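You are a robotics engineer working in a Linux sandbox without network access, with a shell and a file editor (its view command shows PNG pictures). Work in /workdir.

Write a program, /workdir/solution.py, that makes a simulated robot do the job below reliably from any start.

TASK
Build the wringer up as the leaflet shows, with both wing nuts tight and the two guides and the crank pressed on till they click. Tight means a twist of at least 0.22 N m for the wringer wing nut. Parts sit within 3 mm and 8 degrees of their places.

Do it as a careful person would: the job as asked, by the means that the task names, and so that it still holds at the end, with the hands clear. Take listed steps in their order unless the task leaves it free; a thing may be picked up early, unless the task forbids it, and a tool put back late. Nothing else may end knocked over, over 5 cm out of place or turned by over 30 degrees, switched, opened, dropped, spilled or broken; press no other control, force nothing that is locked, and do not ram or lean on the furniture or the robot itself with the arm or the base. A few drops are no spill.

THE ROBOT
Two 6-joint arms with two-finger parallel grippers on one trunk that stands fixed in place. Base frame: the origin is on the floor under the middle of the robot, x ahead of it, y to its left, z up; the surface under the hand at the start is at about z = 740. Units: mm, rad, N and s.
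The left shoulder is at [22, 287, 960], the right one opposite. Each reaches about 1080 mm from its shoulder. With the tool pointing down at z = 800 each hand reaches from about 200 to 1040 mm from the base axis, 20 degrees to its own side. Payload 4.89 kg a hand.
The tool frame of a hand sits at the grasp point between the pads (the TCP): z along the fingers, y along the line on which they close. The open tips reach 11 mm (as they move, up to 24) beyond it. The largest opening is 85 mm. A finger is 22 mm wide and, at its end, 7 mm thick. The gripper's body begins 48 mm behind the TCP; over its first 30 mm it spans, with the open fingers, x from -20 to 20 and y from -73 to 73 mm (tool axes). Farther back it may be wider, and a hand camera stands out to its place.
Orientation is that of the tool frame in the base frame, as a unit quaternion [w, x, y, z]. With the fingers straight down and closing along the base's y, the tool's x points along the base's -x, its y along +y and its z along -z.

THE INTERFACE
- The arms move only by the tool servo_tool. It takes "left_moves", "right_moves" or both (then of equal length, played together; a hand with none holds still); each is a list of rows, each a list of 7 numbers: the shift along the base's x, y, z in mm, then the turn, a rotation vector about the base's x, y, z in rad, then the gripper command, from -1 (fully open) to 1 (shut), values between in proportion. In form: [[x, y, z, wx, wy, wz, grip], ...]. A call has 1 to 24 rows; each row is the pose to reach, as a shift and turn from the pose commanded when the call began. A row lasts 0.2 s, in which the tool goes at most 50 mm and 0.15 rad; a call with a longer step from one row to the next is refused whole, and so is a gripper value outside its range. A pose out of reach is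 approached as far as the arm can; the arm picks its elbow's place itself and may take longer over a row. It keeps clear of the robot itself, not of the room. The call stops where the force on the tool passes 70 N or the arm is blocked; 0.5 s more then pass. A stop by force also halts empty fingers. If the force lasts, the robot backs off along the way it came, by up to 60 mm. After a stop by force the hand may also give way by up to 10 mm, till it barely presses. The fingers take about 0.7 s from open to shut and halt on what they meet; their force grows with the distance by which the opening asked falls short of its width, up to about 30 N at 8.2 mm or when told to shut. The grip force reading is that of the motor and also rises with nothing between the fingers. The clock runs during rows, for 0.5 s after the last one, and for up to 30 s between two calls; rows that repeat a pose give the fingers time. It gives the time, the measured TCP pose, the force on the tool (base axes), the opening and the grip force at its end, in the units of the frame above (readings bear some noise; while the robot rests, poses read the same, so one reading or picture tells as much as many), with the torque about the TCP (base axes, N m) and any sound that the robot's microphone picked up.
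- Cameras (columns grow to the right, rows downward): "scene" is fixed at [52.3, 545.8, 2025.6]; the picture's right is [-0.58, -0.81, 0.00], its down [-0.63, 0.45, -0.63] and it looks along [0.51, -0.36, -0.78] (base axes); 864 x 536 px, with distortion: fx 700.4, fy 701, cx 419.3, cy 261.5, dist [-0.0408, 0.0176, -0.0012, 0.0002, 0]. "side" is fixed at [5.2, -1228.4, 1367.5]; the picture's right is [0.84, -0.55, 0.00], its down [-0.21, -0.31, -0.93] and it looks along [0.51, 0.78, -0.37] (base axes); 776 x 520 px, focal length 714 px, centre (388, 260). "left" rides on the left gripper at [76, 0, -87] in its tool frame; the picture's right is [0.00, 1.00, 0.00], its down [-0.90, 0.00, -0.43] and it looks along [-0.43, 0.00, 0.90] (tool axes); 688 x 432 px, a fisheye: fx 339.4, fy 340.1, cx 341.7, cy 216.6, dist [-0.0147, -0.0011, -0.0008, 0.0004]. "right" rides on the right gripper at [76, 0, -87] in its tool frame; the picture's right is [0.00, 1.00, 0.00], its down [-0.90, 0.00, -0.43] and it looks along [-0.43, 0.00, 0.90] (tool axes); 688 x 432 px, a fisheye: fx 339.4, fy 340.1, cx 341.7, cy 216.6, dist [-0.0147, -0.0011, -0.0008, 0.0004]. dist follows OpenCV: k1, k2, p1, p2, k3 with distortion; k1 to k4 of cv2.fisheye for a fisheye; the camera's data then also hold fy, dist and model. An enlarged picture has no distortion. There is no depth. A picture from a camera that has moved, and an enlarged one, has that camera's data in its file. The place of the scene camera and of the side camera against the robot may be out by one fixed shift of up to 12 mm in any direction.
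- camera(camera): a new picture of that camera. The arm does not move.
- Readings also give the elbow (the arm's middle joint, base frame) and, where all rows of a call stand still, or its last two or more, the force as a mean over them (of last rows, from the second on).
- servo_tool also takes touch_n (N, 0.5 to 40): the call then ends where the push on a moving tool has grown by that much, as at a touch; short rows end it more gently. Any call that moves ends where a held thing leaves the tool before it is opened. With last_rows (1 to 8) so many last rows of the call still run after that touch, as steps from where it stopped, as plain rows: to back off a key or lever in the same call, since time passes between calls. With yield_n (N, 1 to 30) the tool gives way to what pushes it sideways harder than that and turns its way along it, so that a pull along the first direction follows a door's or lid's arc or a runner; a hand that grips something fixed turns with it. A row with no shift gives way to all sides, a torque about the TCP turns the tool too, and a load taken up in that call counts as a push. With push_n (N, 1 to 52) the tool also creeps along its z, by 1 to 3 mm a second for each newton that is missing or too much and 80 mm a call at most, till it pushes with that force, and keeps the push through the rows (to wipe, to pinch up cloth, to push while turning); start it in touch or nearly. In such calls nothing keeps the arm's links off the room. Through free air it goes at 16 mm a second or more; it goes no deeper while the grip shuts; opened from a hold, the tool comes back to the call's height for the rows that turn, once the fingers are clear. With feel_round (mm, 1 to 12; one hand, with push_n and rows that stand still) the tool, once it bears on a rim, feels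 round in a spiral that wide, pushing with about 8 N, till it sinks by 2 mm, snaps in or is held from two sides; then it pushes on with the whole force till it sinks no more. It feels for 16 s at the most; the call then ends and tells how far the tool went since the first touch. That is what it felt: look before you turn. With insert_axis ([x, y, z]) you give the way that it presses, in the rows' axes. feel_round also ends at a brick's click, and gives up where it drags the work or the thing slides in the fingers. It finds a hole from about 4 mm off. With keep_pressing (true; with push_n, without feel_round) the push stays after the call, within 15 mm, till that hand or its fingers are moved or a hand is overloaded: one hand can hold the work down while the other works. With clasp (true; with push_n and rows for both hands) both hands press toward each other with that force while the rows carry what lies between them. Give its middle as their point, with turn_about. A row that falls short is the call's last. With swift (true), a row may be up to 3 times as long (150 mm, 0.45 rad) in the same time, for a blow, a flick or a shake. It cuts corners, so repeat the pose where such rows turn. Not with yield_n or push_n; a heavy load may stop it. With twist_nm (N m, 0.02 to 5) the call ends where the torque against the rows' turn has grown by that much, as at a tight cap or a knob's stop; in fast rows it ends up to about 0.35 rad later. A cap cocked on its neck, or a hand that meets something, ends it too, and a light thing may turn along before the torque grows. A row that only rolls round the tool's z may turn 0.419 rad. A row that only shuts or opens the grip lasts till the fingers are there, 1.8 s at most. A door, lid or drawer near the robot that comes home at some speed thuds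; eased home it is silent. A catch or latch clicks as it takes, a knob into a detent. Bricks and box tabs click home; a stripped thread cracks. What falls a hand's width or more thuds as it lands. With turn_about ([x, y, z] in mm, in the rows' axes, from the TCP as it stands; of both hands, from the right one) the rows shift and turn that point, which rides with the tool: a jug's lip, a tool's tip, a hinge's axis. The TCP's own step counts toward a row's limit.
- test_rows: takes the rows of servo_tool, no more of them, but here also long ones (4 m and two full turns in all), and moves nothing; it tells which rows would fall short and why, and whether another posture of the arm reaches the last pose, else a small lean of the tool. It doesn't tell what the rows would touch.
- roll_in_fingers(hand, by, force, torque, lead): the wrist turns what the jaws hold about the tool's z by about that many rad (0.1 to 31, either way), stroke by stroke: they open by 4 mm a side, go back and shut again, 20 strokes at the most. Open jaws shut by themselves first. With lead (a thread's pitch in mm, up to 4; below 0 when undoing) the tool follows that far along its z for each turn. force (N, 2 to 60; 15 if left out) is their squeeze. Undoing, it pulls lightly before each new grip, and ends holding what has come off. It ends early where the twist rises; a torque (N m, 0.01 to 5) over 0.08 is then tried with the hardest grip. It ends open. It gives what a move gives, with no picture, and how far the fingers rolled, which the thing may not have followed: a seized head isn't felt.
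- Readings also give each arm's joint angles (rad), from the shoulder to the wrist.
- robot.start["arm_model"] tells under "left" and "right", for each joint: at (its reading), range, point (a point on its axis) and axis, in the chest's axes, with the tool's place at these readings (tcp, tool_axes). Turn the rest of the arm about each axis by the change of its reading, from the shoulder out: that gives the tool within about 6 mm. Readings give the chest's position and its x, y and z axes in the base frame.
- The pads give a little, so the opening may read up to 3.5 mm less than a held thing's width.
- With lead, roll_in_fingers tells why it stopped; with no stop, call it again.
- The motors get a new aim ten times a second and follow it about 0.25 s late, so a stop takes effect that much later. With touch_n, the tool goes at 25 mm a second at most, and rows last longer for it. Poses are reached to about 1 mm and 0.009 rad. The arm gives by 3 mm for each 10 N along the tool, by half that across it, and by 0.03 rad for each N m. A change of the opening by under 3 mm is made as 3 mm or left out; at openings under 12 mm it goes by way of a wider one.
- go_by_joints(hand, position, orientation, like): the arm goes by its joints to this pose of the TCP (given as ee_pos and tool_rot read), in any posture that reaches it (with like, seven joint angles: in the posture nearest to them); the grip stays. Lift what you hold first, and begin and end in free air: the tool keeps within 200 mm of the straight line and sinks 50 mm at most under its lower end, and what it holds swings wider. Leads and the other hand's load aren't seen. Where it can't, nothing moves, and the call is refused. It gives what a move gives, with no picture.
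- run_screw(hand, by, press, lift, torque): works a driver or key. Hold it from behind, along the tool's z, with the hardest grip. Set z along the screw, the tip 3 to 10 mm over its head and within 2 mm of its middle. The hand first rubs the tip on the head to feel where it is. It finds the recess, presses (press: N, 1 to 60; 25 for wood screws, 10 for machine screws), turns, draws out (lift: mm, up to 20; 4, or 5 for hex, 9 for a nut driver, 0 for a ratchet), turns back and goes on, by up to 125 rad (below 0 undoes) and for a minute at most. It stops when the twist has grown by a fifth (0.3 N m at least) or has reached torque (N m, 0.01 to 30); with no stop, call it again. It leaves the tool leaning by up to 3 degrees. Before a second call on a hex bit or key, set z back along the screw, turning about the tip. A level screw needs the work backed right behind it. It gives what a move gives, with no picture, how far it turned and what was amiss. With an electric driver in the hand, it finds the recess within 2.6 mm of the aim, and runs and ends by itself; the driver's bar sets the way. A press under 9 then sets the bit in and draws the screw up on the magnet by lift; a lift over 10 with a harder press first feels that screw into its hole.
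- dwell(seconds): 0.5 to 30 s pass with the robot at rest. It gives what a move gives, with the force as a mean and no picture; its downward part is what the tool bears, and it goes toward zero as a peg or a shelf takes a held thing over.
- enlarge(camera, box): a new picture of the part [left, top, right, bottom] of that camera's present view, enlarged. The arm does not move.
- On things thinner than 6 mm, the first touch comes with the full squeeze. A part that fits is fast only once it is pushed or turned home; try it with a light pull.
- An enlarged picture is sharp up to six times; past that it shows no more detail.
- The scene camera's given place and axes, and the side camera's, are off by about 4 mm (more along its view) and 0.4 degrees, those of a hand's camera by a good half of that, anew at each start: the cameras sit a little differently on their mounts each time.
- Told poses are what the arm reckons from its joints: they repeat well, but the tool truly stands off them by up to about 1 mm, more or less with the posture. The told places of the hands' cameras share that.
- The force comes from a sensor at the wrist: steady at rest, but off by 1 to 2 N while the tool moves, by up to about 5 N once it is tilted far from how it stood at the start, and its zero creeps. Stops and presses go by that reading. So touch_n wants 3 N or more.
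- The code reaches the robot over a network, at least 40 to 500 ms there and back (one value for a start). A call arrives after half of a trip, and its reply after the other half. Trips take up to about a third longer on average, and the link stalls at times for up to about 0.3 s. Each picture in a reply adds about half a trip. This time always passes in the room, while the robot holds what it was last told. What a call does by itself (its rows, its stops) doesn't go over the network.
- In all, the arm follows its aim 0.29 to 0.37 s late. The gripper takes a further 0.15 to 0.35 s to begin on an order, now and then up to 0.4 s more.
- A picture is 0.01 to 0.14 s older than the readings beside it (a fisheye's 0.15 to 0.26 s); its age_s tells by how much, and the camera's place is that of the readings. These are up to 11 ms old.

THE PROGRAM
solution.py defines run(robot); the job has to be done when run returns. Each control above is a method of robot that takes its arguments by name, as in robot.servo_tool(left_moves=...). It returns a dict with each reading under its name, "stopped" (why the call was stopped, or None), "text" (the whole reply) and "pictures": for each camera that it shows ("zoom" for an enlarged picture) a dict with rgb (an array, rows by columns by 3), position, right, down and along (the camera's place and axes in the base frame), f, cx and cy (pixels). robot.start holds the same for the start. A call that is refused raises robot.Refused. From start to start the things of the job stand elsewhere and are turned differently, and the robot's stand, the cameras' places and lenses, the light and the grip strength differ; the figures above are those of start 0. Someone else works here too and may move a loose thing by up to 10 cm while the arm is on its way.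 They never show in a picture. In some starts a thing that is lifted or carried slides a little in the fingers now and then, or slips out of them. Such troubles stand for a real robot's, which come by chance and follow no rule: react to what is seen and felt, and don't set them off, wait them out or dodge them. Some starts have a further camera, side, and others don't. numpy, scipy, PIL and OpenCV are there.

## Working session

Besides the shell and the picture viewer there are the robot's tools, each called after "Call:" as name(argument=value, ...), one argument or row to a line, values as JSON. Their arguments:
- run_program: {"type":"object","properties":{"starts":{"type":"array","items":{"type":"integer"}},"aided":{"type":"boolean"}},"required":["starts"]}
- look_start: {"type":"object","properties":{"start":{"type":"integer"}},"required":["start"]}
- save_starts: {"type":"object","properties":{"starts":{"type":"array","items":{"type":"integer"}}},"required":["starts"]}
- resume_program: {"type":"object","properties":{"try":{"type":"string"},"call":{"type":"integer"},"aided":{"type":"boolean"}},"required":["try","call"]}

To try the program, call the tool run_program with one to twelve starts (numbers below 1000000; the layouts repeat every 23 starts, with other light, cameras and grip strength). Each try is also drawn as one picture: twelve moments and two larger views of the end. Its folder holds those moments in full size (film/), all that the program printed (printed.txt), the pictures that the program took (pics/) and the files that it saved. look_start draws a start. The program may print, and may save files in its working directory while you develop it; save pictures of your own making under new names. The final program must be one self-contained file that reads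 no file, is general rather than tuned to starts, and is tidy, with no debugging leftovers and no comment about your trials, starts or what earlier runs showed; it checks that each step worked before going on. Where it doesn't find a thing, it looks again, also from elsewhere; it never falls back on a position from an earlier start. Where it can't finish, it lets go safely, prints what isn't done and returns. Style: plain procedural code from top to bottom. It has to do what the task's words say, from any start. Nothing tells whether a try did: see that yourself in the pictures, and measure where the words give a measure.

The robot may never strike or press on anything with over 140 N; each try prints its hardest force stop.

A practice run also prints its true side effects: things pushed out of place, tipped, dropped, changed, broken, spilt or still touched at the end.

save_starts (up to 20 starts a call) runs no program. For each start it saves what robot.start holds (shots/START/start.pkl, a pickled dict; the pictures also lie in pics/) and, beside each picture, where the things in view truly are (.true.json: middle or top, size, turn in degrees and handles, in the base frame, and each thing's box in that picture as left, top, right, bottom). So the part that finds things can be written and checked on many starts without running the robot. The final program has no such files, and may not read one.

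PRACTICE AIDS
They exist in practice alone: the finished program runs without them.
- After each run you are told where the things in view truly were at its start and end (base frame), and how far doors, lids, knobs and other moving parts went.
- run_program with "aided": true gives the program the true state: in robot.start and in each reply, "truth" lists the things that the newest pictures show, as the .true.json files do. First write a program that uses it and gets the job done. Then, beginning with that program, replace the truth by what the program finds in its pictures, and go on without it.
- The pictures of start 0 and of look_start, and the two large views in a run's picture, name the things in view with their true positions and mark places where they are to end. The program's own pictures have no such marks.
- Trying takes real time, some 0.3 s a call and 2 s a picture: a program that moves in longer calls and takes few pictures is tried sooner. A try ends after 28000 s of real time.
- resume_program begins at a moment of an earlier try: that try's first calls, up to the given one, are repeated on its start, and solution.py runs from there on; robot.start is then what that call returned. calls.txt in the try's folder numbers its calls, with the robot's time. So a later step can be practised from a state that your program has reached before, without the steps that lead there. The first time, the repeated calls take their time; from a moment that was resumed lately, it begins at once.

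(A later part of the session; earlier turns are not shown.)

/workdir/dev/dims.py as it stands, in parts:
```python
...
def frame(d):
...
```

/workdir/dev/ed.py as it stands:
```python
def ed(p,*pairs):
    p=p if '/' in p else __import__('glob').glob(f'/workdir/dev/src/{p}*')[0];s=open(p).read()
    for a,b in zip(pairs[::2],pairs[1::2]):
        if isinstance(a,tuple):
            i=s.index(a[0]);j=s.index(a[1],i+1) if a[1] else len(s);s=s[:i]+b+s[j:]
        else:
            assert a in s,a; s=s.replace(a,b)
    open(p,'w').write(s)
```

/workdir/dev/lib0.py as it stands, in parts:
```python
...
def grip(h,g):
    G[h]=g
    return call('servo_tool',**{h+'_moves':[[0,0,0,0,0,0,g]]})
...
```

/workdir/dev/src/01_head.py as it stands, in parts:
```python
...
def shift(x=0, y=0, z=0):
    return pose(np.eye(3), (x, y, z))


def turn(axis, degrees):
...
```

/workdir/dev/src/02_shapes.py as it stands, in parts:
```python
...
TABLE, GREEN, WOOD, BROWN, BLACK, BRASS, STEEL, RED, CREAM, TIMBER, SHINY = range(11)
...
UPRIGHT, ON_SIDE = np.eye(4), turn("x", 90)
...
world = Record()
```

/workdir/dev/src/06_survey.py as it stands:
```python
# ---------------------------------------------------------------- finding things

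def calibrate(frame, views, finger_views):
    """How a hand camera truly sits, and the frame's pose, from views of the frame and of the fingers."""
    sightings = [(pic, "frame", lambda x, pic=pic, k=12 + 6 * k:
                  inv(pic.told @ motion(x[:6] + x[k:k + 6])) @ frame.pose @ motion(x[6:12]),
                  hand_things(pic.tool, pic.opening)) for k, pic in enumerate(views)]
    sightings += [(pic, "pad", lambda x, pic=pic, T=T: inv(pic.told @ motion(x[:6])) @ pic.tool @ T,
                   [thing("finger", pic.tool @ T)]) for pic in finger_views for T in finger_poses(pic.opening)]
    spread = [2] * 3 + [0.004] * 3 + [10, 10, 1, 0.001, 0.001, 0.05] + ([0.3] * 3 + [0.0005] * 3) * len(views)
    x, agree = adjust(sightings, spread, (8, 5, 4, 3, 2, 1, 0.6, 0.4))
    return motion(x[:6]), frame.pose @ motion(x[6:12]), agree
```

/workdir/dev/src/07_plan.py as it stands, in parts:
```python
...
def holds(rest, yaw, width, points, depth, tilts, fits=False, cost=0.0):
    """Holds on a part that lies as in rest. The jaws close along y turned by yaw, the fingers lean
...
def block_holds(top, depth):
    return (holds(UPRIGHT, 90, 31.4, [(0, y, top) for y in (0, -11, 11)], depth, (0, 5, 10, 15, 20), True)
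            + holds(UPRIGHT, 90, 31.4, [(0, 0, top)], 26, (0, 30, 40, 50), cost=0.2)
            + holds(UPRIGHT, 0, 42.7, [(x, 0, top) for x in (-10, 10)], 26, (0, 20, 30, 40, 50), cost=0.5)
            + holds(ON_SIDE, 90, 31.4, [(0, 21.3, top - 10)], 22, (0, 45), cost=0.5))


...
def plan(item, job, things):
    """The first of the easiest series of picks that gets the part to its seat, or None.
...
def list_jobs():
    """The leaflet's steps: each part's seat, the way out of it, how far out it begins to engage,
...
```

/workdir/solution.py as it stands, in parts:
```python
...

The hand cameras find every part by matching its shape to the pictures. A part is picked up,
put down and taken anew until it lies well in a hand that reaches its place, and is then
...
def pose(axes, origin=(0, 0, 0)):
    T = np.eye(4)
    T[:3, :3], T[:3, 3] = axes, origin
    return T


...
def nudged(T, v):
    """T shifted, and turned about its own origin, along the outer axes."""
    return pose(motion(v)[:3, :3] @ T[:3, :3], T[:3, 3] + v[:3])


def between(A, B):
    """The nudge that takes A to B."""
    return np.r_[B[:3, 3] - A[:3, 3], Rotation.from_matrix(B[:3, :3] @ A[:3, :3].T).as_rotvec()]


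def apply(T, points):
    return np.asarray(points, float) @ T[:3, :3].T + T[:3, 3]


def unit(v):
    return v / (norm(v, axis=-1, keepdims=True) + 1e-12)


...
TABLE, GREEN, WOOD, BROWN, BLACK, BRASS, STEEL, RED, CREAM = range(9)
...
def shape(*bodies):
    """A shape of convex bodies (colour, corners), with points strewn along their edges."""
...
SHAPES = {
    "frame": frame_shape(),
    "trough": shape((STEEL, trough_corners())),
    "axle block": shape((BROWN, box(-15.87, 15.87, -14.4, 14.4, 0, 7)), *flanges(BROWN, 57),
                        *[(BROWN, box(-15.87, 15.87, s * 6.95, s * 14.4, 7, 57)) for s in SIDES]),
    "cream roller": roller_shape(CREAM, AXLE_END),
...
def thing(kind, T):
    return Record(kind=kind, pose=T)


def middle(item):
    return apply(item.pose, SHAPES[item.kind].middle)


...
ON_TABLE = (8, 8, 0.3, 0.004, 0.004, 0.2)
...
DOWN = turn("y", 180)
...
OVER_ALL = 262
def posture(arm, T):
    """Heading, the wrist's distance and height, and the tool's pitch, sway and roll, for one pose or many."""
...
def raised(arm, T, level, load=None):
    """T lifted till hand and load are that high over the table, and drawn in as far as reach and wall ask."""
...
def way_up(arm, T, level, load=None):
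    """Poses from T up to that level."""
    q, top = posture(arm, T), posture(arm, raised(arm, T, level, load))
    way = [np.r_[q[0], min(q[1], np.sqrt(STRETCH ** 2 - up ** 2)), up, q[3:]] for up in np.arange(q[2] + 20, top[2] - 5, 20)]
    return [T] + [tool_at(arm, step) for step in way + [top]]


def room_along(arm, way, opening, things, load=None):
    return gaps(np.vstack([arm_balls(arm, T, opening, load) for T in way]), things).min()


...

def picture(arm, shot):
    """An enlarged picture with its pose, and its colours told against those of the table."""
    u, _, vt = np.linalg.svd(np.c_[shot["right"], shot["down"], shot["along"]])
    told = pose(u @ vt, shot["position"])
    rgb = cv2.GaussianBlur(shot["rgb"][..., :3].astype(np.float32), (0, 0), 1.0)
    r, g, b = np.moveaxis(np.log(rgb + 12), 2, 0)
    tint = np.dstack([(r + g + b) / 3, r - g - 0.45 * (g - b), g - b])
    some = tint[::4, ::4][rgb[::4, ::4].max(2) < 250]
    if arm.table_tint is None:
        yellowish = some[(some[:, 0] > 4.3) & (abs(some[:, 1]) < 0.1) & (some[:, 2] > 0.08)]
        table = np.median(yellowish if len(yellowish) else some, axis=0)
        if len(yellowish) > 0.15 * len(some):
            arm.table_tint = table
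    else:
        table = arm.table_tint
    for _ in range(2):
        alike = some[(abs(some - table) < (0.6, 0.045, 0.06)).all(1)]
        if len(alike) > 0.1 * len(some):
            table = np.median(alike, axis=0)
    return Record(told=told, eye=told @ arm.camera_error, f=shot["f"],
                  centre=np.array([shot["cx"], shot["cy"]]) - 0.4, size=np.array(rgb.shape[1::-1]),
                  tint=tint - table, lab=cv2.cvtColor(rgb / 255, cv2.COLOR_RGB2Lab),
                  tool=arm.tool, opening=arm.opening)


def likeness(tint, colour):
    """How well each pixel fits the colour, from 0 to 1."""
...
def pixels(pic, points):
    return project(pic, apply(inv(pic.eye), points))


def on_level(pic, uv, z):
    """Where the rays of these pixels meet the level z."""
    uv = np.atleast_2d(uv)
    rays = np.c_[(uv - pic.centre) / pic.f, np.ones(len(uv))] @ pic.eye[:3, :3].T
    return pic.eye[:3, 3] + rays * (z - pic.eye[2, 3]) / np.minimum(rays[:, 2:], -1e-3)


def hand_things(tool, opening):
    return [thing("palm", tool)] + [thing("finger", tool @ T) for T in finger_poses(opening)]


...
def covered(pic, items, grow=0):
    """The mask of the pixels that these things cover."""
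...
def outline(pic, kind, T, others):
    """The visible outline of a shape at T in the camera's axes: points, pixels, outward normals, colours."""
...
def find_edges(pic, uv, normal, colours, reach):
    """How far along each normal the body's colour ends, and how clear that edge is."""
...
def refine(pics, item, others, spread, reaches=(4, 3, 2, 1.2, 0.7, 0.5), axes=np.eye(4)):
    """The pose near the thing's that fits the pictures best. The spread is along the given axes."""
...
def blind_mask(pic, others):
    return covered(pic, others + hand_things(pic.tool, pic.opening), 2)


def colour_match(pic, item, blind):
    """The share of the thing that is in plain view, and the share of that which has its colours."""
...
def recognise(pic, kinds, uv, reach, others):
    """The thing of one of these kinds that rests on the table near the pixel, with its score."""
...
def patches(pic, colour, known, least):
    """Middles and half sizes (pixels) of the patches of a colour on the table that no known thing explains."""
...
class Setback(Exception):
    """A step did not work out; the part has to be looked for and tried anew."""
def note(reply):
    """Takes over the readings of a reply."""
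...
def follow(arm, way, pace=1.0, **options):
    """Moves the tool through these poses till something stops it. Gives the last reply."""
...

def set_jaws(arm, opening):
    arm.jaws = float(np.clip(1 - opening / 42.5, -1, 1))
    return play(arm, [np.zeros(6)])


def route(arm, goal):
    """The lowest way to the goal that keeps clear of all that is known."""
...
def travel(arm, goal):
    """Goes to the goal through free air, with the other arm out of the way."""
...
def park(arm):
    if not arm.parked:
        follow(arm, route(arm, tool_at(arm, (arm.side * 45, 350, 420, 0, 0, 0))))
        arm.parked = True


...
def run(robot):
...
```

```bash
cd /workdir/dev && python3 - <<'E'
from ed import ed
ed('07','block_holds(29.4, 20)','block_holds(29.4, 11)','turn("x", a), a / 5','turn("x", -a), a / 5','fork_top + 6 -','fork_top + 20 -',
'holds(ON_SIDE, 90, 21.8, [(0, 0, 13.5)], 9.4, LEANS)','holds(turn("x", 93.5), 90, 21.8, [(0, 0, 13.5)], 8.7, LEANS)',
'holds(ON_SIDE, 0, 33, [(0, 0, 16.4)], 9.4, LEANS','holds(turn("x", 93.5), 0, 33, [(0, 0, 16.4)], 8.3, LEANS',
'T = shift(*spot[:2], world.table_z) @','T = shift(*spot[:2], world.table_z + 2.5) @','(0, 30, 40, 50), top < 40, 0.2)','(0, 30, 40, 50), cost=0.2)')
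E
export OMP_NUM_THREADS=1 OPENBLAS_NUM_THREADS=1; (timeout 550 python3 p1.py 0 1 2 3 4 5 6 7 8 9 & timeout 550 python3 p1.py 10 11 12 13 14 15 16 17 18 19; wait)
```

```text
0 -100 37 trou:0.4R0>0 axle:3.5R15>15 axle:2.7R0>0 crea:1.0R0>0 red :1.2R10>10 pres:1.5R15>15 pres:1.5R10>10 spri:2.3R15>15 spri:2.3R15>15 yoke:1.4L30>30 wing:2.8R30>60L4>4 wing:3.0R30>60R0>0 feed:10.9L50>50L0>18 guid:3.6R31>63R10>10 guid:NONE cran:3.5R21>25
10 50 45 trou:0.4L0>0 axle:2.7L0>0 axle:2.8R5>5 crea:1.1L0>0 red :1.1L0>0 pres:1.5L10>10 pres:NONE spri:2.3L15>15 spri:2.3R15>15 yoke:0.2L7>7 wing:6.7R30>30L30>60L0>0 wing:9.4R45>45R30>60R8>8 feed:5.6L0>18 guid:3.8L31>63R10>10 guid:3.8R31>63L10>10 cran:3.4R21>25
1 -100 39 trou:0.4R0>0 axle:3.3L10>10 axle:2.8R0>0 crea:1.0R0>0 red :1.2R10>10 pres:1.5R15>15 pres:1.6R20>20 spri:2.3R15>15 spri:3.1R30>30 yoke:1.3L30>30 wing:3.0R30>60L4>4 wing:6.7R30>30R30>60R0>0 feed:9.5L40>40L0>18 guid:4.0R45>49R10>10 guid:NONE cran:3.5R21>25
11 50 41 trou:0.4L0>0 axle:2.7L0>0 axle:2.8R5>5 crea:1.1L0>0 red :1.1L0>0 pres:3.5R0>0L10>10 pres:5.1R30>30R10>10 spri:3.1L30>30 spri:2.3R15>15 yoke:0.2L7>7 wing:5.0L0>0L30>60L0>0 wing:NONE feed:10.8L50>50L0>18 guid:3.6L31>63R10>10 guid:5.0R54>40L10>10 cran:3.4R21>25
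2 0 39 trou:0.4R0>0 axle:4.7R0>0L0>0 axle:2.7R0>0 crea:1.2L10>10 red :1.2L10>10 pres:2.4R20>20 pres:4.7L20>20R10>10 spri:2.3L15>15 spri:2.3R15>15 yoke:0.5L21>21 wing:2.9R30>60L0>0 wing:3.0R30>60R4>4 feed:NONE guid:3.8R31>63R10>10 guid:4.2R45>49L10>10 cran:7.4R4>5R21>25
12 -100 44 trou:0.7R7>7 axle:3.5R15>15 axle:2.8R0>0 crea:1.0R0>0 red :1.2R10>10 pres:1.5L10>10 pres:1.5R10>10 spri:2.3L15>15 spri:2.3R15>15 yoke:1.4L30>30 wing:4.9R0>0R30>60L4>4 wing:8.4L45>45R30>60R0>0 feed:NONE guid:3.7R31>63R10>10 guid:5.7R0>0R30>63R10>10 cran:3.5R21>25
3 -150 38 trou:0.5R0>0 axle:3.3R10>10 axle:3.3R10>10 crea:1.1R0>0 red :1.1R0>0 pres:1.5R10>10 pres:2.0R10>10 spri:2.3R15>15 spri:2.3R15>15 yoke:0.9R21>21 wing:3.3R30>60R4>4 wing:NONE feed:5.6L0>18 guid:3.6R31>63R10>10 guid:3.7R31>63R10>10 cran:3.5R21>25
13 -150 45 trou:0.5R0>0 axle:3.3R10>10 axle:2.7R0>0 crea:1.1R0>0 red :1.1R0>0 pres:1.5R10>10 pres:3.3R5>5 spri:2.3R15>15 spri:2.3R15>15 yoke:2.0L40>40 wing:3.0R30>60R4>4 wing:4.9R0>0R30>60R0>0 feed:5.7L7>19 guid:3.7R31>63R10>10 guid:6.3R29>30R30>63R10>10 cran:3.4R21>25
4 50 43 trou:0.4L0>0 axle:3.2L5>5 axle:2.8R5>5 crea:1.1L0>0 red :1.1L0>0 pres:1.5L10>10 pres:1.8R10>10 spri:2.3L15>15 spri:2.3R15>15 yoke:0.2L7>7 wing:3.6R45>45L0>0 wing:NONE feed:5.6L0>18 guid:3.7R31>63R10>10 guid:3.7R31>63L10>10 cran:7.8R30>29R21>25
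14 -50 50 trou:2.2R14>14 axle:3.2L5>5 axle:2.7R0>0 crea:1.3R10>10 red :1.3L0>15 pres:1.5L10>10 pres:5.1R10>10R10>10 spri:2.3R15>15 spri:3.2R15>15 yoke:0.9L30>30 wing:2.8R30>60L0>0 wing:2.9R30>60R0>0 feed:5.6L0>18 guid:6.1R14>15R30>63R10>10 guid:7.7R45>0R30>63L10>10 cran:3.4R21>25
5 -100 38 trou:0.5R0>0 axle:3.3L10>10 axle:2.7R0>0 crea:1.0R0>0 red :1.2R10>10 pres:1.5R15>15 pres:5.1R30>30R10>10 spri:2.3R15>15 spri:2.3R15>15 yoke:1.4L30>30 wing:2.9R30>60L4>4 wing:4.9R0>0R30>60R0>0 feed:5.6L0>18 guid:7.9R30>0R30>63R10>10 guid:NONE cran:3.4R21>25
15 -150 42 trou:0.4R0>0 axle:3.4R10>10 axle:3.3R20>20 crea:1.1R0>0 red :1.1R0>0 pres:1.5R10>10 pres:1.5R10>10 spri:2.3R15>15 spri:2.3R15>15 yoke:1.0R21>21 wing:6.6R15>15R30>60R4>4 wing:NONE feed:9.7L40>40L0>18 guid:3.7R31>63R10>10 guid:5.6R0>0R30>63R10>10 cran:3.5R21>25
6 -150 43 trou:0.5R0>0 axle:3.3R10>10 axle:2.8R5>5 crea:1.1R0>0 red :1.1R0>0 pres:1.5R10>10 pres:1.5R10>10 spri:2.3R15>15 spri:2.3R15>15 yoke:0.8R21>21 wing:2.9R30>60R4>4 wing:3.1R30>60R0>0 feed:5.6L7>19 guid:3.6R31>63R10>10 guid:3.9R45>49R10>10 cran:3.5R21>25
16 -150 39 trou:0.5R0>0 axle:3.4R10>10 axle:2.8R0>0 crea:1.1R0>0 red :1.1R0>0 pres:1.4R10>10 pres:1.5R10>10 spri:2.3R15>15 spri:3.1R30>30 yoke:0.8R21>21 wing:2.9R30>60R4>4 wing:NONE feed:NONE guid:5.6R0>0R30>63R10>10 guid:6.0R14>15R30>63R10>10 cran:3.5R21>25
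7 50 42 trou:0.4L0>0 axle:2.7L0>0 axle:2.8R5>5 crea:1.1L0>0 red :1.1L0>0 pres:4.7R20>20L10>10 pres:NONE spri:3.1L30>30 spri:2.3R15>15 yoke:0.2L7>7 wing:2.9R30>60L0>0 wing:3.0R30>60R8>8 feed:5.6L0>18 guid:3.7R31>63R10>10 guid:3.7R31>63L10>10 cran:3.4R21>25
17 -100 37 trou:0.5R0>0 axle:3.5R15>15 axle:5.2R10>10 crea:1.0R0>0 red :1.2R10>10 pres:1.5R15>15 pres:1.5R10>10 spri:2.3R15>15 spri:NONE yoke:1.4L30>30 wing:5.0R0>0R30>60L4>4 wing:4.9R0>0R30>60R0>0 feed:NONE guid:3.8R31>63R10>10 guid:7.0R30>0R30>63R10>10 cran:3.5R21>25
8 350 41 trou:0.5L0>0 axle:2.7L0>0 axle:2.7L0>0 crea:1.1L0>0 red :1.1L0>0 pres:1.5L10>10 pres:3.4L5>5 spri:2.3L15>15 spri:2.3L15>15 yoke:0.1L0>0 wing:NONE wing:NONE feed:5.7L7>19 guid:3.6L31>63L10>10 guid:3.7L31>63L10>10 cran:4.1R31>38
18 50 38 trou:0.4L0>0 axle:2.7L0>0 axle:2.8R5>5 crea:1.1L0>0 red :1.1L0>0 pres:1.4L10>10 pres:2.8R20>20 spri:3.5L30>30 spri:2.3R15>15 yoke:0.2L7>7 wing:3.0L30>60L0>0 wing:3.1R30>60R8>8 feed:5.6L0>18 guid:3.7L31>63R10>10 guid:3.8R31>63L10>10 cran:3.4R21>25
9 -50 49 trou:0.4R0>0 axle:3.7R20>20 axle:2.7R0>0 crea:1.3R10>10 red :1.3L0>15 pres:1.6L10>10 pres:1.5R10>10 spri:2.3L15>15 spri:2.3R15>15 yoke:0.9L30>30 wing:2.8R30>60L0>0 wing:3.0R30>60R0>0 feed:9.8L30>35 guid:3.6R31>63R10>10 guid:3.7R31>63L10>10 cran:5.7R4>5R21>25
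19 -100 36 trou:0.4R0>0 axle:3.5R15>15 axle:4.2R15>15 crea:1.0R0>0 red :1.2R10>10 pres:1.5L10>10 pres:2.1R20>20 spri:2.3L15>15 spri:2.3R15>15 yoke:1.4L30>30 wing:3.1R30>60L8>8 wing:4.9L0>0R30>60R0>0 feed:NONE guid:3.7R31>63R10>10 guid:5.8R14>15R30>63R10>10 cran:4.1R31>35
```

```bash
cd /workdir/dev
python3 - <<'E'
from ed import ed
ed('06','def calibrate(','''COUNTS = {"trough": 1, "axle block": 2, "cream roller": 1, "red roller": 1, "pressure block": 2, "spring": 2,
          "yoke": 1, "wing nut": 2, "feed board": 1, "guide": 2, "crank": 1, "rack": 1}

# A colour, what a patch of it may be, and the least and the largest area of such a patch.
CLUES = [(RED, ["red roller"], 1500, 2e4), (CREAM, ["cream roller", "trough"], 1500, 3e4),
         (TIMBER, ["rack"], 1500, 4e4), (GREEN, ["yoke"], 1500, 2e4), (GREEN, ["crank"], 300, 4000),
         (WOOD, ["feed board"], 1500, 2e4), (WOOD, ["pressure block"], 300, 5000), (BROWN, ["axle block"], 400, 7000),
         (BRASS, ["wing nut"], 60, 1200), (BLACK, ["spring", "guide"], 120, 2000), (STEEL, ["trough"], 1500, 3e4)]


def snap(arm, item=None, margin=12):
    """A picture from the hand's camera: a wide one, or one enlarged round a thing."""
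    centre, half = np.array([arm.lens.size[0] / 2, 0]), 0.45 * arm.lens.size[1]
    if item:
        points = apply(item.pose, SHAPES[item.kind].corners)[:, None] + margin * np.vstack([np.eye(3), -np.eye(3)])
        seen = apply(inv(arm.tool @ arm.mount), points.reshape(-1, 3))
        angle = np.arctan2(norm(seen[:, :2], axis=1), seen[:, 2])
        uv = (arm.lens.centre + arm.lens.f * angle[:, None] * unit(seen[:, :2])).clip(0, arm.lens.size)
        centre, half = (uv.min(0) + uv.max(0)) / 2, np.clip(np.ptp(uv, axis=0).max() / 2, 50, arm.lens.size[1] / 2)
    centre = centre.clip(half, arm.lens.size - half)
    reply = note(world.robot.enlarge(camera=arm.name, box=[int(v) for v in (*(centre - half), *(centre + half))]))
    return picture(arm, reply["pictures"]["zoom"])


def besides(item):
    return [other for other in world.things if other is not item]


def loose(kind=None):
    return [item for item in world.things if item.kind in HOLDS and not item.fitted and kind in (None, item.kind)]


def missing():
    return [kind for kind, count in COUNTS.items() if sum(item.kind == kind for item in world.things) < count]


def lookouts():
    """Arms with poses from which their cameras see the whole depth of the table."""
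    return [(arm, raised(arm, shift(635, arm.side * y, world.table_z + 560) @ turn("y", -12) @ DOWN, 0))
            for arm in world.arms for y in (140, 480, 820)]


def frame_views(arm):
    """Poses from which the hand's camera sees the frame from different sides."""
    aim = apply(world.frame.pose, (0, 0, 90))
    heading = np.degrees(np.arctan2(*(aim - arm.base)[1::-1]))
    return [raised(arm, shift(*aim) @ turn("z", heading) @ turn("y", -pitch) @ turn("x", sway) @ turn("z", roll)
                   @ DOWN @ shift(25, 0, -285), OVER_ALL)
            for pitch, sway, roll in ((50, 0, -135), (15, -25, -80), (0, 0, 0), (15, 25, 80), (50, 0, 135))]


def find_table(views):
    """The corners of the table top."""
    grid = np.dstack([*np.mgrid[300:1500:5, -1400:1400:5], np.full((240, 560), world.table_z)])
    plain = np.zeros(grid.shape[:2], np.uint8)
    for pic in views:
        like = likeness(pic.tint, TABLE).astype(np.float32) * ~blind_mask(pic, [])
        plain |= cv2.remap(like, pixels(pic, grid).astype(np.float32), None, cv2.INTER_LINEAR) > 0.5
    _, labels, stats, _ = cv2.connectedComponentsWithStats(cv2.morphologyEx(plain, cv2.MORPH_OPEN, np.ones((7, 7))))
    top = grid[(labels > 0) & (stats[labels, cv2.CC_STAT_AREA] > 1000)][:, :2]
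    return np.percentile(top, (0.2, 99.8), axis=0)


def find_large(kind, colour, views):
    """The best match for a large thing in the wide views."""
    found = [recognise(pic, [kind], uv, SHAPES[kind].radius, world.things)
             for pic in views for _, uv, _ in patches(pic, colour, blind_mask(pic, world.things), 12000)[:2]]
    score, item = max(found, key=lambda entry: entry[0], default=(0, None))
    return item if score > 0.4 else None


def calibrate(''')
s=open('src/06_survey.py').read()+'''def look_around(arm):
    """Forgets loose things that are gone from the camera's view, and adds missing ones that are in it."""
    pic = snap(arm)
    for item in loose():
        share, match = colour_match(pic, item, besides(item))
        if share > 0.6 and match < 0.4:
            world.things = besides(item)
    for colour, kinds, least, most in CLUES:
        for area, uv, half in patches(pic, colour, blind_mask(pic, world.things), least):
            if area > most or not set(kinds) & set(missing()) or covered(pic, loose())[int(uv[1]), int(uv[0])]:
                continue
            spot, radius = on_level(pic, uv, world.table_z + 12)[0], SHAPES[kinds[0]].radius
            close = snap(arm, thing("wing nut", shift(*spot)), 1.4 * radius)
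            score, item = recognise(close, kinds, pixels(close, spot), max(15, 0.7 * radius), world.things)
            if score > 0.57 and item.kind in missing():
                world.things.append(item)


def search(near):
    """Looks for what is missing, first from near the given point and then from elsewhere."""
    views = [(arm, T) for arm, T in lookouts() if world.table[0, 1] - 100 < T[1, 3] < world.table[1, 1] + 100]
    views.sort(key=lambda view: abs(view[1][1, 3] - near[1]))
    for arm, T in views + [(arm, T) for arm in world.arms for T in frame_views(arm)]:
        arm.jaws = -1.0
        travel(arm, T)
        look_around(arm)
        if set(missing()) <= {"rack"}:
            break


def survey():
    """Finds the table, the frame, the leaflet and the parts, and how the hand cameras truly sit."""
    views = []
    for arm, T in lookouts():
        travel(arm, T)
        views.append(snap(arm))
    world.table = find_table(views)
    world.frame = find_large("frame", GREEN, views)
    if not world.frame:
        raise Setback("the frame is not in sight")
    world.things.append(world.frame)
    world.things += filter(None, [find_large("leaflet", STEEL, views)])
    for arm in world.arms[::-1]:
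        views, finger_views = [], []
        for T in frame_views(arm):
            travel(arm, T)
            views.append(snap(arm, world.frame))
        for opening in (25, 55, 85):
            set_jaws(arm, opening)
            finger_views.append(snap(arm, thing("pad", arm.tool @ shift(z=20)), opening / 2 + 8))
        arm.camera_error, arm.frame, agree = calibrate(world.frame, views, finger_views)
        if agree < 0.4:
            raise Setback("the frame is not clearly seen")
        world.frame.pose = arm.frame
    world.frame.pose = nudged(world.arms[0].frame, between(world.arms[0].frame, world.arms[1].frame) / 2)
    search(apply(world.frame.pose, (0, 400, 0)))
    world.surveyed = True


'''
open('src/06_survey.py','w').write(s)
ed('04','''def picture(arm, shot):
    """An enlarged picture with its pose, and its colours told against those of the table."""
    u, _, vt = np.linalg.svd(np.c_[shot["right"], shot["down"], shot["along"]])
    told = pose(u @ vt, shot["position"])
''','''def camera_pose(shot):
    u, _, vt = np.linalg.svd(np.c_[shot["right"], shot["down"], shot["along"]])
    return pose(u @ vt, shot["position"])


def picture(arm, shot):
    """An enlarged picture with its pose, and its colours told against those of the table."""
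    told = camera_pose(shot)
''')
ed('05','def set_jaws(','''def settle(arm, goal, within=0.25, lever=30):
    """Corrects the tool's pose till points that far from the TCP are within so much of their places."""
    for _ in range(6):
        error = between(arm.tool, goal)
        if norm(error[:3] * (1, 1, 0.4)) < within and norm(error[3:]) * lever < within:
            break
        follow(arm, [goal])


def set_jaws(''')
E
cat > src/08_handle.py <<'E'
# ---------------------------------------------------------------- picking up and putting down

def measure(arm, item):
    """Measures a loose thing anew, and forgets it if it is no longer there."""
    pic = snap(arm, item, 20)
    T, agree = refine([pic], item, besides(item), ON_TABLE, (6, 4, 3, 2, 1.2, 0.7, 0.5))
    if agree + colour_match(pic, thing(item.kind, T), besides(item))[1] < 1.15:
        score, found = recognise(pic, [item.kind], pixels(pic, middle(item)), 25, besides(item))
        if score < 0.5:
            world.things = besides(item)
            raise Setback(f"the {item.kind} is not where it was")
        T = found.pose
    item.pose = T


def carried(arm):
    return thing(arm.load.kind, arm.tool @ arm.load.grip)


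def measure_load(arm):
    """Measures how the load lies in the fingers."""
    pic, found = snap(arm, carried(arm)), []
    for sunk in (0, 4, 8, 13):
        guess = thing(arm.load.kind, shift(z=-sunk) @ carried(arm).pose)
        T, agree = refine([pic], guess, world.things, (5, 1, 5, 0.02, 0.15, 0.02), (4, 3, 2, 2, 1, 0.6, 0.4), arm.tool)
        found.append((agree + colour_match(pic, thing(guess.kind, T), world.things)[1], -sunk, T))
        if agree > 0.75:
            break
    score, _, T = max(found)
    if score < 0.9:
        raise Setback(f"the {arm.load.kind} does not lie in the fingers as it should")
    arm.load.grip = inv(arm.tool) @ T


def pick(item, step):
    arm, hold, planned = step.arm, step.hold, item.pose
    load = Record(kind=item.kind, grip=inv(hold.tool), width=hold.width)
    travel(arm, raised(arm, planned @ step.symmetry @ hold.tool, 105), hold.width + JAW_PLAY)
    measure(arm, item)
    if norm(between(planned, item.pose) * (1, 1, 1, 50, 50, 50)) > 6:
        raise Setback(f"the {item.kind} lies otherwise than planned for")
    grasp = item.pose @ step.symmetry @ hold.tool
    follow(arm, way_up(arm, grasp, 105)[:0:-1] + [shift(z=3) @ grasp], touch_n=6)
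    if norm(between(arm.tool, grasp)[:3]) > 5.5:
        raise Setback(f"the fingers met something on the way to the {item.kind}")
    follow(arm, [grasp], touch_n=5)
    set_jaws(arm, 0)
    if not -5 < arm.opening - hold.width < 2.5:
        set_jaws(arm, hold.width + JAW_PLAY)
        raise Setback(f"the fingers did not get the {item.kind}")
    world.things, arm.load = besides(item), load
    if stopped := follow(arm, way_up(arm, arm.tool, 60, load)[1:], 0.4)["stopped"]:
        raise Setback(stopped)
    measure_load(arm)


def let_go(arm, play=JAW_PLAY):
    """Opens the jaws a little. Gives the thing that they held."""
    item = carried(arm)
    set_jaws(arm, arm.load.width + play)
    world.things.append(item)
    arm.load = None
    return item


def put(arm, goal):
    """Sets the load down on the table, and sees how it came to lie."""
    travel(arm, raised(arm, goal @ inv(arm.load.grip), 20, arm.load))
    follow(arm, [shift(z=-5) @ goal @ inv(arm.load.grip)], 0.05, touch_n=3)
    item = let_go(arm)
    item.pose = shift(z=-2.5) @ goal
    follow(arm, way_up(arm, arm.tool, 105)[1:], 0.5)
    measure(arm, item)


E
python3 - <<'E'
from ed import ed
ed('05',('def travel(','def park('),'''def travel(arm, goal, opening=None):
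    """Goes to the goal through free air, with the other arm out of the way, and sets the jaws up there."""
    for other in world.arms:
        if other is not arm:
            park(other)
    arm.parked = False
    way = route(arm, goal)
    if opening:
        top = int(np.argmax([T[2, 3] for T in way])) + 1
        follow(arm, way[:top])
        set_jaws(arm, opening)
        way = way[top - 1:]
    if stopped := follow(arm, way, 0.7 if arm.load else 1)["stopped"]:
        raise Setback(stopped)


''','room_along(arm, across, arm.opening,','room_along(arm, across, arm.opening if arm.load else 70,')
ed('06','''        arm.jaws = -1.0
        travel(arm, T)
''','''        travel(arm, T, 85)
''')
E
cat > src/09_fit.py <<'E'
# ---------------------------------------------------------------- fitting

def sight_frame(arm):
    """By how much the frame, as the hand's camera sees it from here, stands off its noted pose."""
    others = besides(world.frame) + ([carried(arm)] if arm.load else [])
    T, _ = refine([snap(arm)], thing("frame", arm.frame), others, (0.7, 0.7, 0.4, 0.001, 0.001, 0.002), (2, 1.5, 1, 0.6, 0.4))
    return T @ inv(world.frame.pose)


def standoff(job, T):
    """How far a part at T is out of its seat."""
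    return (T[:3, 3] - job.seat[:3, 3]) @ job.out


def backed(job, T, distance):
    """T moved along the way out of the seat to that distance from it."""
    return shift(*job.out * (distance - standoff(job, T))) @ T


def offer(arm, job, goal):
    """Brings the load before its seat and looks at both. Gives the goal as seen from there."""
    travel(arm, backed(job, goal, job.entry + 10) @ inv(arm.load.grip))
    measure_load(arm)
    return sight_frame(arm) @ goal


def slide_in(arm, job, goal):
    """Slides the load to the goal; where it meets a rim, it tries a little to each side."""
    goal = offer(arm, job, goal)
    offsets = [(0, 0)] + [(r * np.cos(a), r * np.sin(a)) for r in (0.9, 1.8) for a in np.arange(0, 6.2, 0.95 / r)]
    for offset in offsets:
        aim = goal @ shift(*offset)
        settle(arm, backed(job, aim, job.entry + 2.5) @ inv(arm.load.grip), 0.3, SHAPES[job.kind].radius)
        follow(arm, [shift(*job.out * -3) @ aim @ inv(arm.load.grip)], touch_n=6)
        if standoff(job, carried(arm).pose) - standoff(job, goal) < 2.5:
            return
    raise Setback(f"the {job.kind} does not go in")


def withdraw(arm, job):
    follow(arm, [shift(*job.out * (job.entry + 10)) @ arm.tool], 0.4)


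def lay_in(arm, job, goal):
    slide_in(arm, job, goal)
    let_go(arm, 6).fitted = True
    withdraw(arm, job)


E
cat > src/10_run.py <<'E'
# ---------------------------------------------------------------- the job

FITTERS = {}


def begin(robot):
    world.robot, world.things, world.surveyed = robot, [], False
    world.table_z, world.table = 740, np.array([[500, -1400], [1150, 1400]])
    world.arms = [Record(name=name, side=side, jaws=-1.0, load=None, parked=False, table_tint=None, camera_error=np.eye(4),
                         base=np.add(robot.start["chest position"], robot.start["arm_model"][name]["point"][0]))
                  for name, side in (("left", 1), ("right", -1))]
    note(robot.start)
    for arm in world.arms:
        shot = robot.start["pictures"][arm.name]
        arm.mount = inv(arm.tool) @ camera_pose(shot)
        arm.lens = Record(f=shot["f"], centre=np.array([shot["cx"], shot["cy"]]), size=np.array(shot["rgb"].shape[1::-1]))


def do(job):
    for _ in range(10):
        try:
            if job.kind in missing():
                search(world.last)
            steps = [(item, step) for item in loose(job.kind) if (step := plan(item, job, besides(item)))]
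            if not steps:
                return False
            item, step = min(steps, key=lambda entry: entry[1].cost)
            world.last = middle(item)
            pick(item, step)
            if step.last:
                FITTERS.get(job.kind, lay_in)(step.arm, job, step.goal)
                return True
            put(step.arm, step.goal)
        except Setback as setback:
            print(setback)
            if any(arm.load for arm in world.arms):
                return False


E
cat > harness.py <<'E'
# ================= development harness
import pickle,json,time,traceback,base64,zlib
np.set_printoptions(precision=2,suppress=True,linewidth=220)
H=Record(n=0,t=0,truth={},log=None,k=0)
def log(*a):
    H.log.write(f'[{H.n} {H.t:.0f}] '+' '.join(str(x) for x in a)+'\n');H.log.flush()
class Spy:
    def __init__(s,r): s.r=r;s.start=r.start;s.Refused=r.Refused
    def __getattr__(s,name):
        def f(**k):
            r=getattr(s.r,name)(**k);H.n+=1;H.t=r.get('time_s',H.t)
            if 'truth' in r and name!='servo_tool': H.truth=r['truth']
            extra=[l for l in r['text'].split('\n') if not l.startswith(('left_','right_','time_s','chest','truth')) and l.strip() and name not in('enlarge','camera')]
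            o={a:b for a,b in k.items() if not a.endswith('moves') and a not in('box','camera')}
            if extra or o:
                h='left' if 'left_moves' in k or k.get('hand')=='left' else 'right'
                log('  ',name[:5],o,r.get(h+'_ee_pos'),'F',r.get(h+'_ft_force'),'M',r.get(h+'_ft_torque'),'w',r.get(h+'_opening'),' | '.join(extra).replace("the force on the tool changed by as much as was asked; the commanded pose now lies on the row's line, as far along as the tool got",'TOUCH')[:300])
            return r
        return f
def mm(v): return np.round(v*np.array([1,1,1,57.3,57.3,57.3]),2)
def draw(pic,items,others,name):
    im=pic.rgb[:,:,::-1].copy()
    for it in items:
        P,uv,n,c=outline(pic,it.kind,inv(pic.eye)@it.pose,[o for o in others if o is not it]+hand_things(pic.tool,pic.opening))
        if len(P)<3: continue
        o,w=find_edges(pic,uv,n,c,np.full(len(P),4.))
        for a,b in zip(uv,w): cv2.circle(im,(int(a[0]*8),int(a[1]*8)),10,(255,255,0) if b>.2 else (0,0,255),-1,cv2.LINE_AA,3)
    cv2.putText(im,f'{H.n} {name}',(5,28),0,.9,(255,255,255),2);cv2.imwrite(f'v{H.n:04d}_{name.split()[0]}.jpg',im)
def wrap(name):
    def deco(g):
        f=globals()[name];globals()[name]=lambda *a,**k:g(f,*a,**k)
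    return deco
def true_err(it):
    c=[np.array(t['centre']) for t in H.truth if it.kind.split()[-1] in t['name'] and it.kind.split()[0] in t['name']]
    return (middle(it)-min(c,key=lambda p:norm(p-middle(it)))).round(1) if c else None
@wrap('picture')
def _(f,arm,shot):
    p=f(arm,shot);p.rgb=shot['rgb'];H.pic=p
    cv2.imwrite(f'r{H.n:04d}.png',shot['rgb'][:,:,::-1])
    pickle.dump((dict(shot,rgb=None),arm,world.things),open(f'r{H.n:04d}.pkl','wb'));return p
@wrap('refine')
def _(f,*a,**k):
    r=f(*a,**k);H.agree=round(r[1],2);return r
@wrap('recognise')
def _(f,pic,kinds,*a):
    s,it=f(pic,kinds,*a);log('recognise',kinds,round(s,2),it and (it.kind,middle(it).round(),true_err(it)));return s,it
@wrap('calibrate')
def _(f,*a):
    r=f(*a);log('cal',mm(between(np.eye(4),r[0])),r[1][:3,3],round(r[2],2),world.table.ravel());return r
@wrap('look_around')
def _(f,arm):
    f(arm);log('missing',missing())
@wrap('measure')
def _(f,arm,it):
    T=it.pose
    try: f(arm,it)
    finally: log('measure',it.kind,H.agree,np.round(colour_match(H.pic,it,besides(it)),2),mm(between(T,it.pose)),'true',true_err(it));draw(H.pic,[it],world.things,'m '+it.kind)
@wrap('measure_load')
def _(f,arm,*a):
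    T=arm.load.grip@shift(*SHAPES[arm.load.kind].middle)
    try: return f(arm,*a)
    finally:
        if arm.load: it=carried(arm);log('load',it.kind,H.agree,np.round(colour_match(H.pic,it,world.things),2),mm(between(T,arm.load.grip@shift(*SHAPES[it.kind].middle))),'w',arm.opening,'F',arm.force,'true',true_err(it));draw(H.pic,[it],world.things,'l '+it.kind)
@wrap('sight_frame')
def _(f,arm):
    E=f(arm);F=E@world.frame.pose;p=arm.tool[:3,3];log('frame',H.agree,(apply(F@inv(arm.frame),p)-p).round(2),mm(between(arm.frame,F))[3:]);draw(H.pic,[thing('frame',F)],besides(world.frame)+([carried(arm)] if arm.load else []),'f');return E
@wrap('pick')
def _(f,it,s):
    log('PICK',it.kind,middle(it).round(),s.arm.name,round(s.cost,1),[posture(world.arms[c[0]],T)[3:].round().tolist() for c,T in zip(s.chain,s.tools)]);f(it,s)
@wrap('let_go')
def _(f,arm,*a):
    it=f(arm,*a);M=inv(arm.frame)@it.pose;log('let go',it.kind,M[:3,3],'tilt',np.degrees(M[:2,2]).round(1));return it
_print=print
def print(*a): log('PRINT',*a);_print(H.n,*a)
def save_state(k):
    pickle.dump({a:b for a,b in vars(world).items() if a!='robot'},open(f'state{k}.pkl','wb'));log('STATE',k,'call',H.n)
def dev_run(robot,jobs,state=None,after=None):
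    H.log=open('log.txt','w');robot=Spy(robot);t0=time.time()
    try:
        if state: vars(world).update(pickle.loads(zlib.decompress(base64.b64decode(state))));world.robot=robot;note(robot.start)
        else: begin(robot);survey()
        for k in jobs:
            save_state(k);job=list_jobs()[k];log('=====',k,job.kind)
            if not do(job): print('FAILED',k,job.kind);break
        save_state(99)
        if after: after()
    except Exception: print(traceback.format_exc()[-1200:])
    print('real',round(time.time()-t0))
E
cat > mk.py <<'E'
#!/usr/bin/env python3
# mk.py JOBS [state.pkl|-] [extra.py]
import sys,glob,base64,zlib
s=''.join(open(f).read() for f in sorted(glob.glob('/workdir/dev/src/*.py')))+'\n'+open('/workdir/dev/harness.py').read()
st=base64.b64encode(zlib.compress(open(sys.argv[2],'rb').read())) if len(sys.argv)>2 and sys.argv[2]!='-' else None
s+='\nafter=None\n'+(open(sys.argv[3]).read() if len(sys.argv)>3 else '')
s+=f'\ndef run(robot): dev_run(robot,{sys.argv[1]},{st!r},after)\n'
compile(s,'s','exec');open('/workdir/solution.py','w').write(s)
E
chmod +x mk.py; ./mk.py 'range(10)'
```

```text
(no output)
```

Call:
run_program(
  starts=[6],
  aided=true,
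)

```text
start 6: the program ran to its end; ended at 222 s after 115 calls; force stops 0; side effects: none; picture: runs/007_start6/film.png
truly, at the start (base frame, mm): drip trough middle [680.0, -243.0, 752.0], turned 77.0 degrees; forked axle block middle [777.0, -521.0, 768.0], turned -89.0 degrees; forked axle block middle [968.0, -372.0, 768.0], turned 151.0 degrees; cream driven roller middle [658.0, 166.0, 766.0], turned 180.0 degrees; red top roller middle [732.0, 180.0, 766.0], turned 0.0 degrees; pale pressure block middle [775.0, -677.0, 760.0], turned -87.0 degrees; pale pressure block middle [637.0, -436.0, 760.0], turned -150.0 degrees; steel coil spring middle [965.0, -441.0, 756.0], turned -156.0 degrees; steel coil spring middle [650.0, -377.0, 756.0], turned -159.0 degrees; green top yoke middle [836.0, 155.0, 746.0], turned -93.0 degrees; beech feed board middle [939.0, 178.0, 746.0], turned 104.0 degrees; wringer wing nut middle [700.0, -619.0, 748.0], turned -132.0 degrees; wringer wing nut middle [864.0, -563.0, 748.0], turned 25.0 degrees; black cloth guide middle [698.0, -421.0, 751.0], turned -29.0 degrees; black cloth guide middle [935.0, -497.0, 751.0], turned -149.0 degrees; wringer crank middle [858.0, -402.0, 753.0], turned 16.0 degrees
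truly, at the end (base frame, mm): drip trough middle [850.0, -150.0, 767.0], turned 89.0 degrees; forked axle block middle [777.0, -521.0, 768.0], turned -89.0 degrees; forked axle block middle [968.0, -372.0, 768.0], turned 151.0 degrees; cream driven roller middle [658.0, 166.0, 766.0], turned 180.0 degrees; red top roller middle [732.0, 180.0, 766.0], turned 0.0 degrees; pale pressure block middle [775.0, -677.0, 760.0], turned -87.0 degrees; pale pressure block middle [637.0, -436.0, 760.0], turned -150.0 degrees; steel coil spring middle [965.0, -441.0, 756.0], turned -156.0 degrees; steel coil spring middle [650.0, -377.0, 756.0], turned -159.0 degrees; green top yoke middle [836.0, 155.0, 746.0], turned -93.0 degrees; beech feed board middle [939.0, 178.0, 746.0], turned 104.0 degrees; wringer wing nut middle [700.0, -619.0, 748.0], turned -132.0 degrees; wringer wing nut middle [864.0, -563.0, 748.0], turned 25.0 degrees; black cloth guide middle [698.0, -421.0, 751.0], turned -29.0 degrees; black cloth guide middle [935.0, -497.0, 751.0], turned -149.0 degrees; wringer crank middle [858.0, -402.0, 753.0], turned 16.0 degrees
115 stopped in row 4 (right hand): the held thing left the tool; the commanded pose is now the measured one
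115 FAILED 0 trough
115 real 156
```

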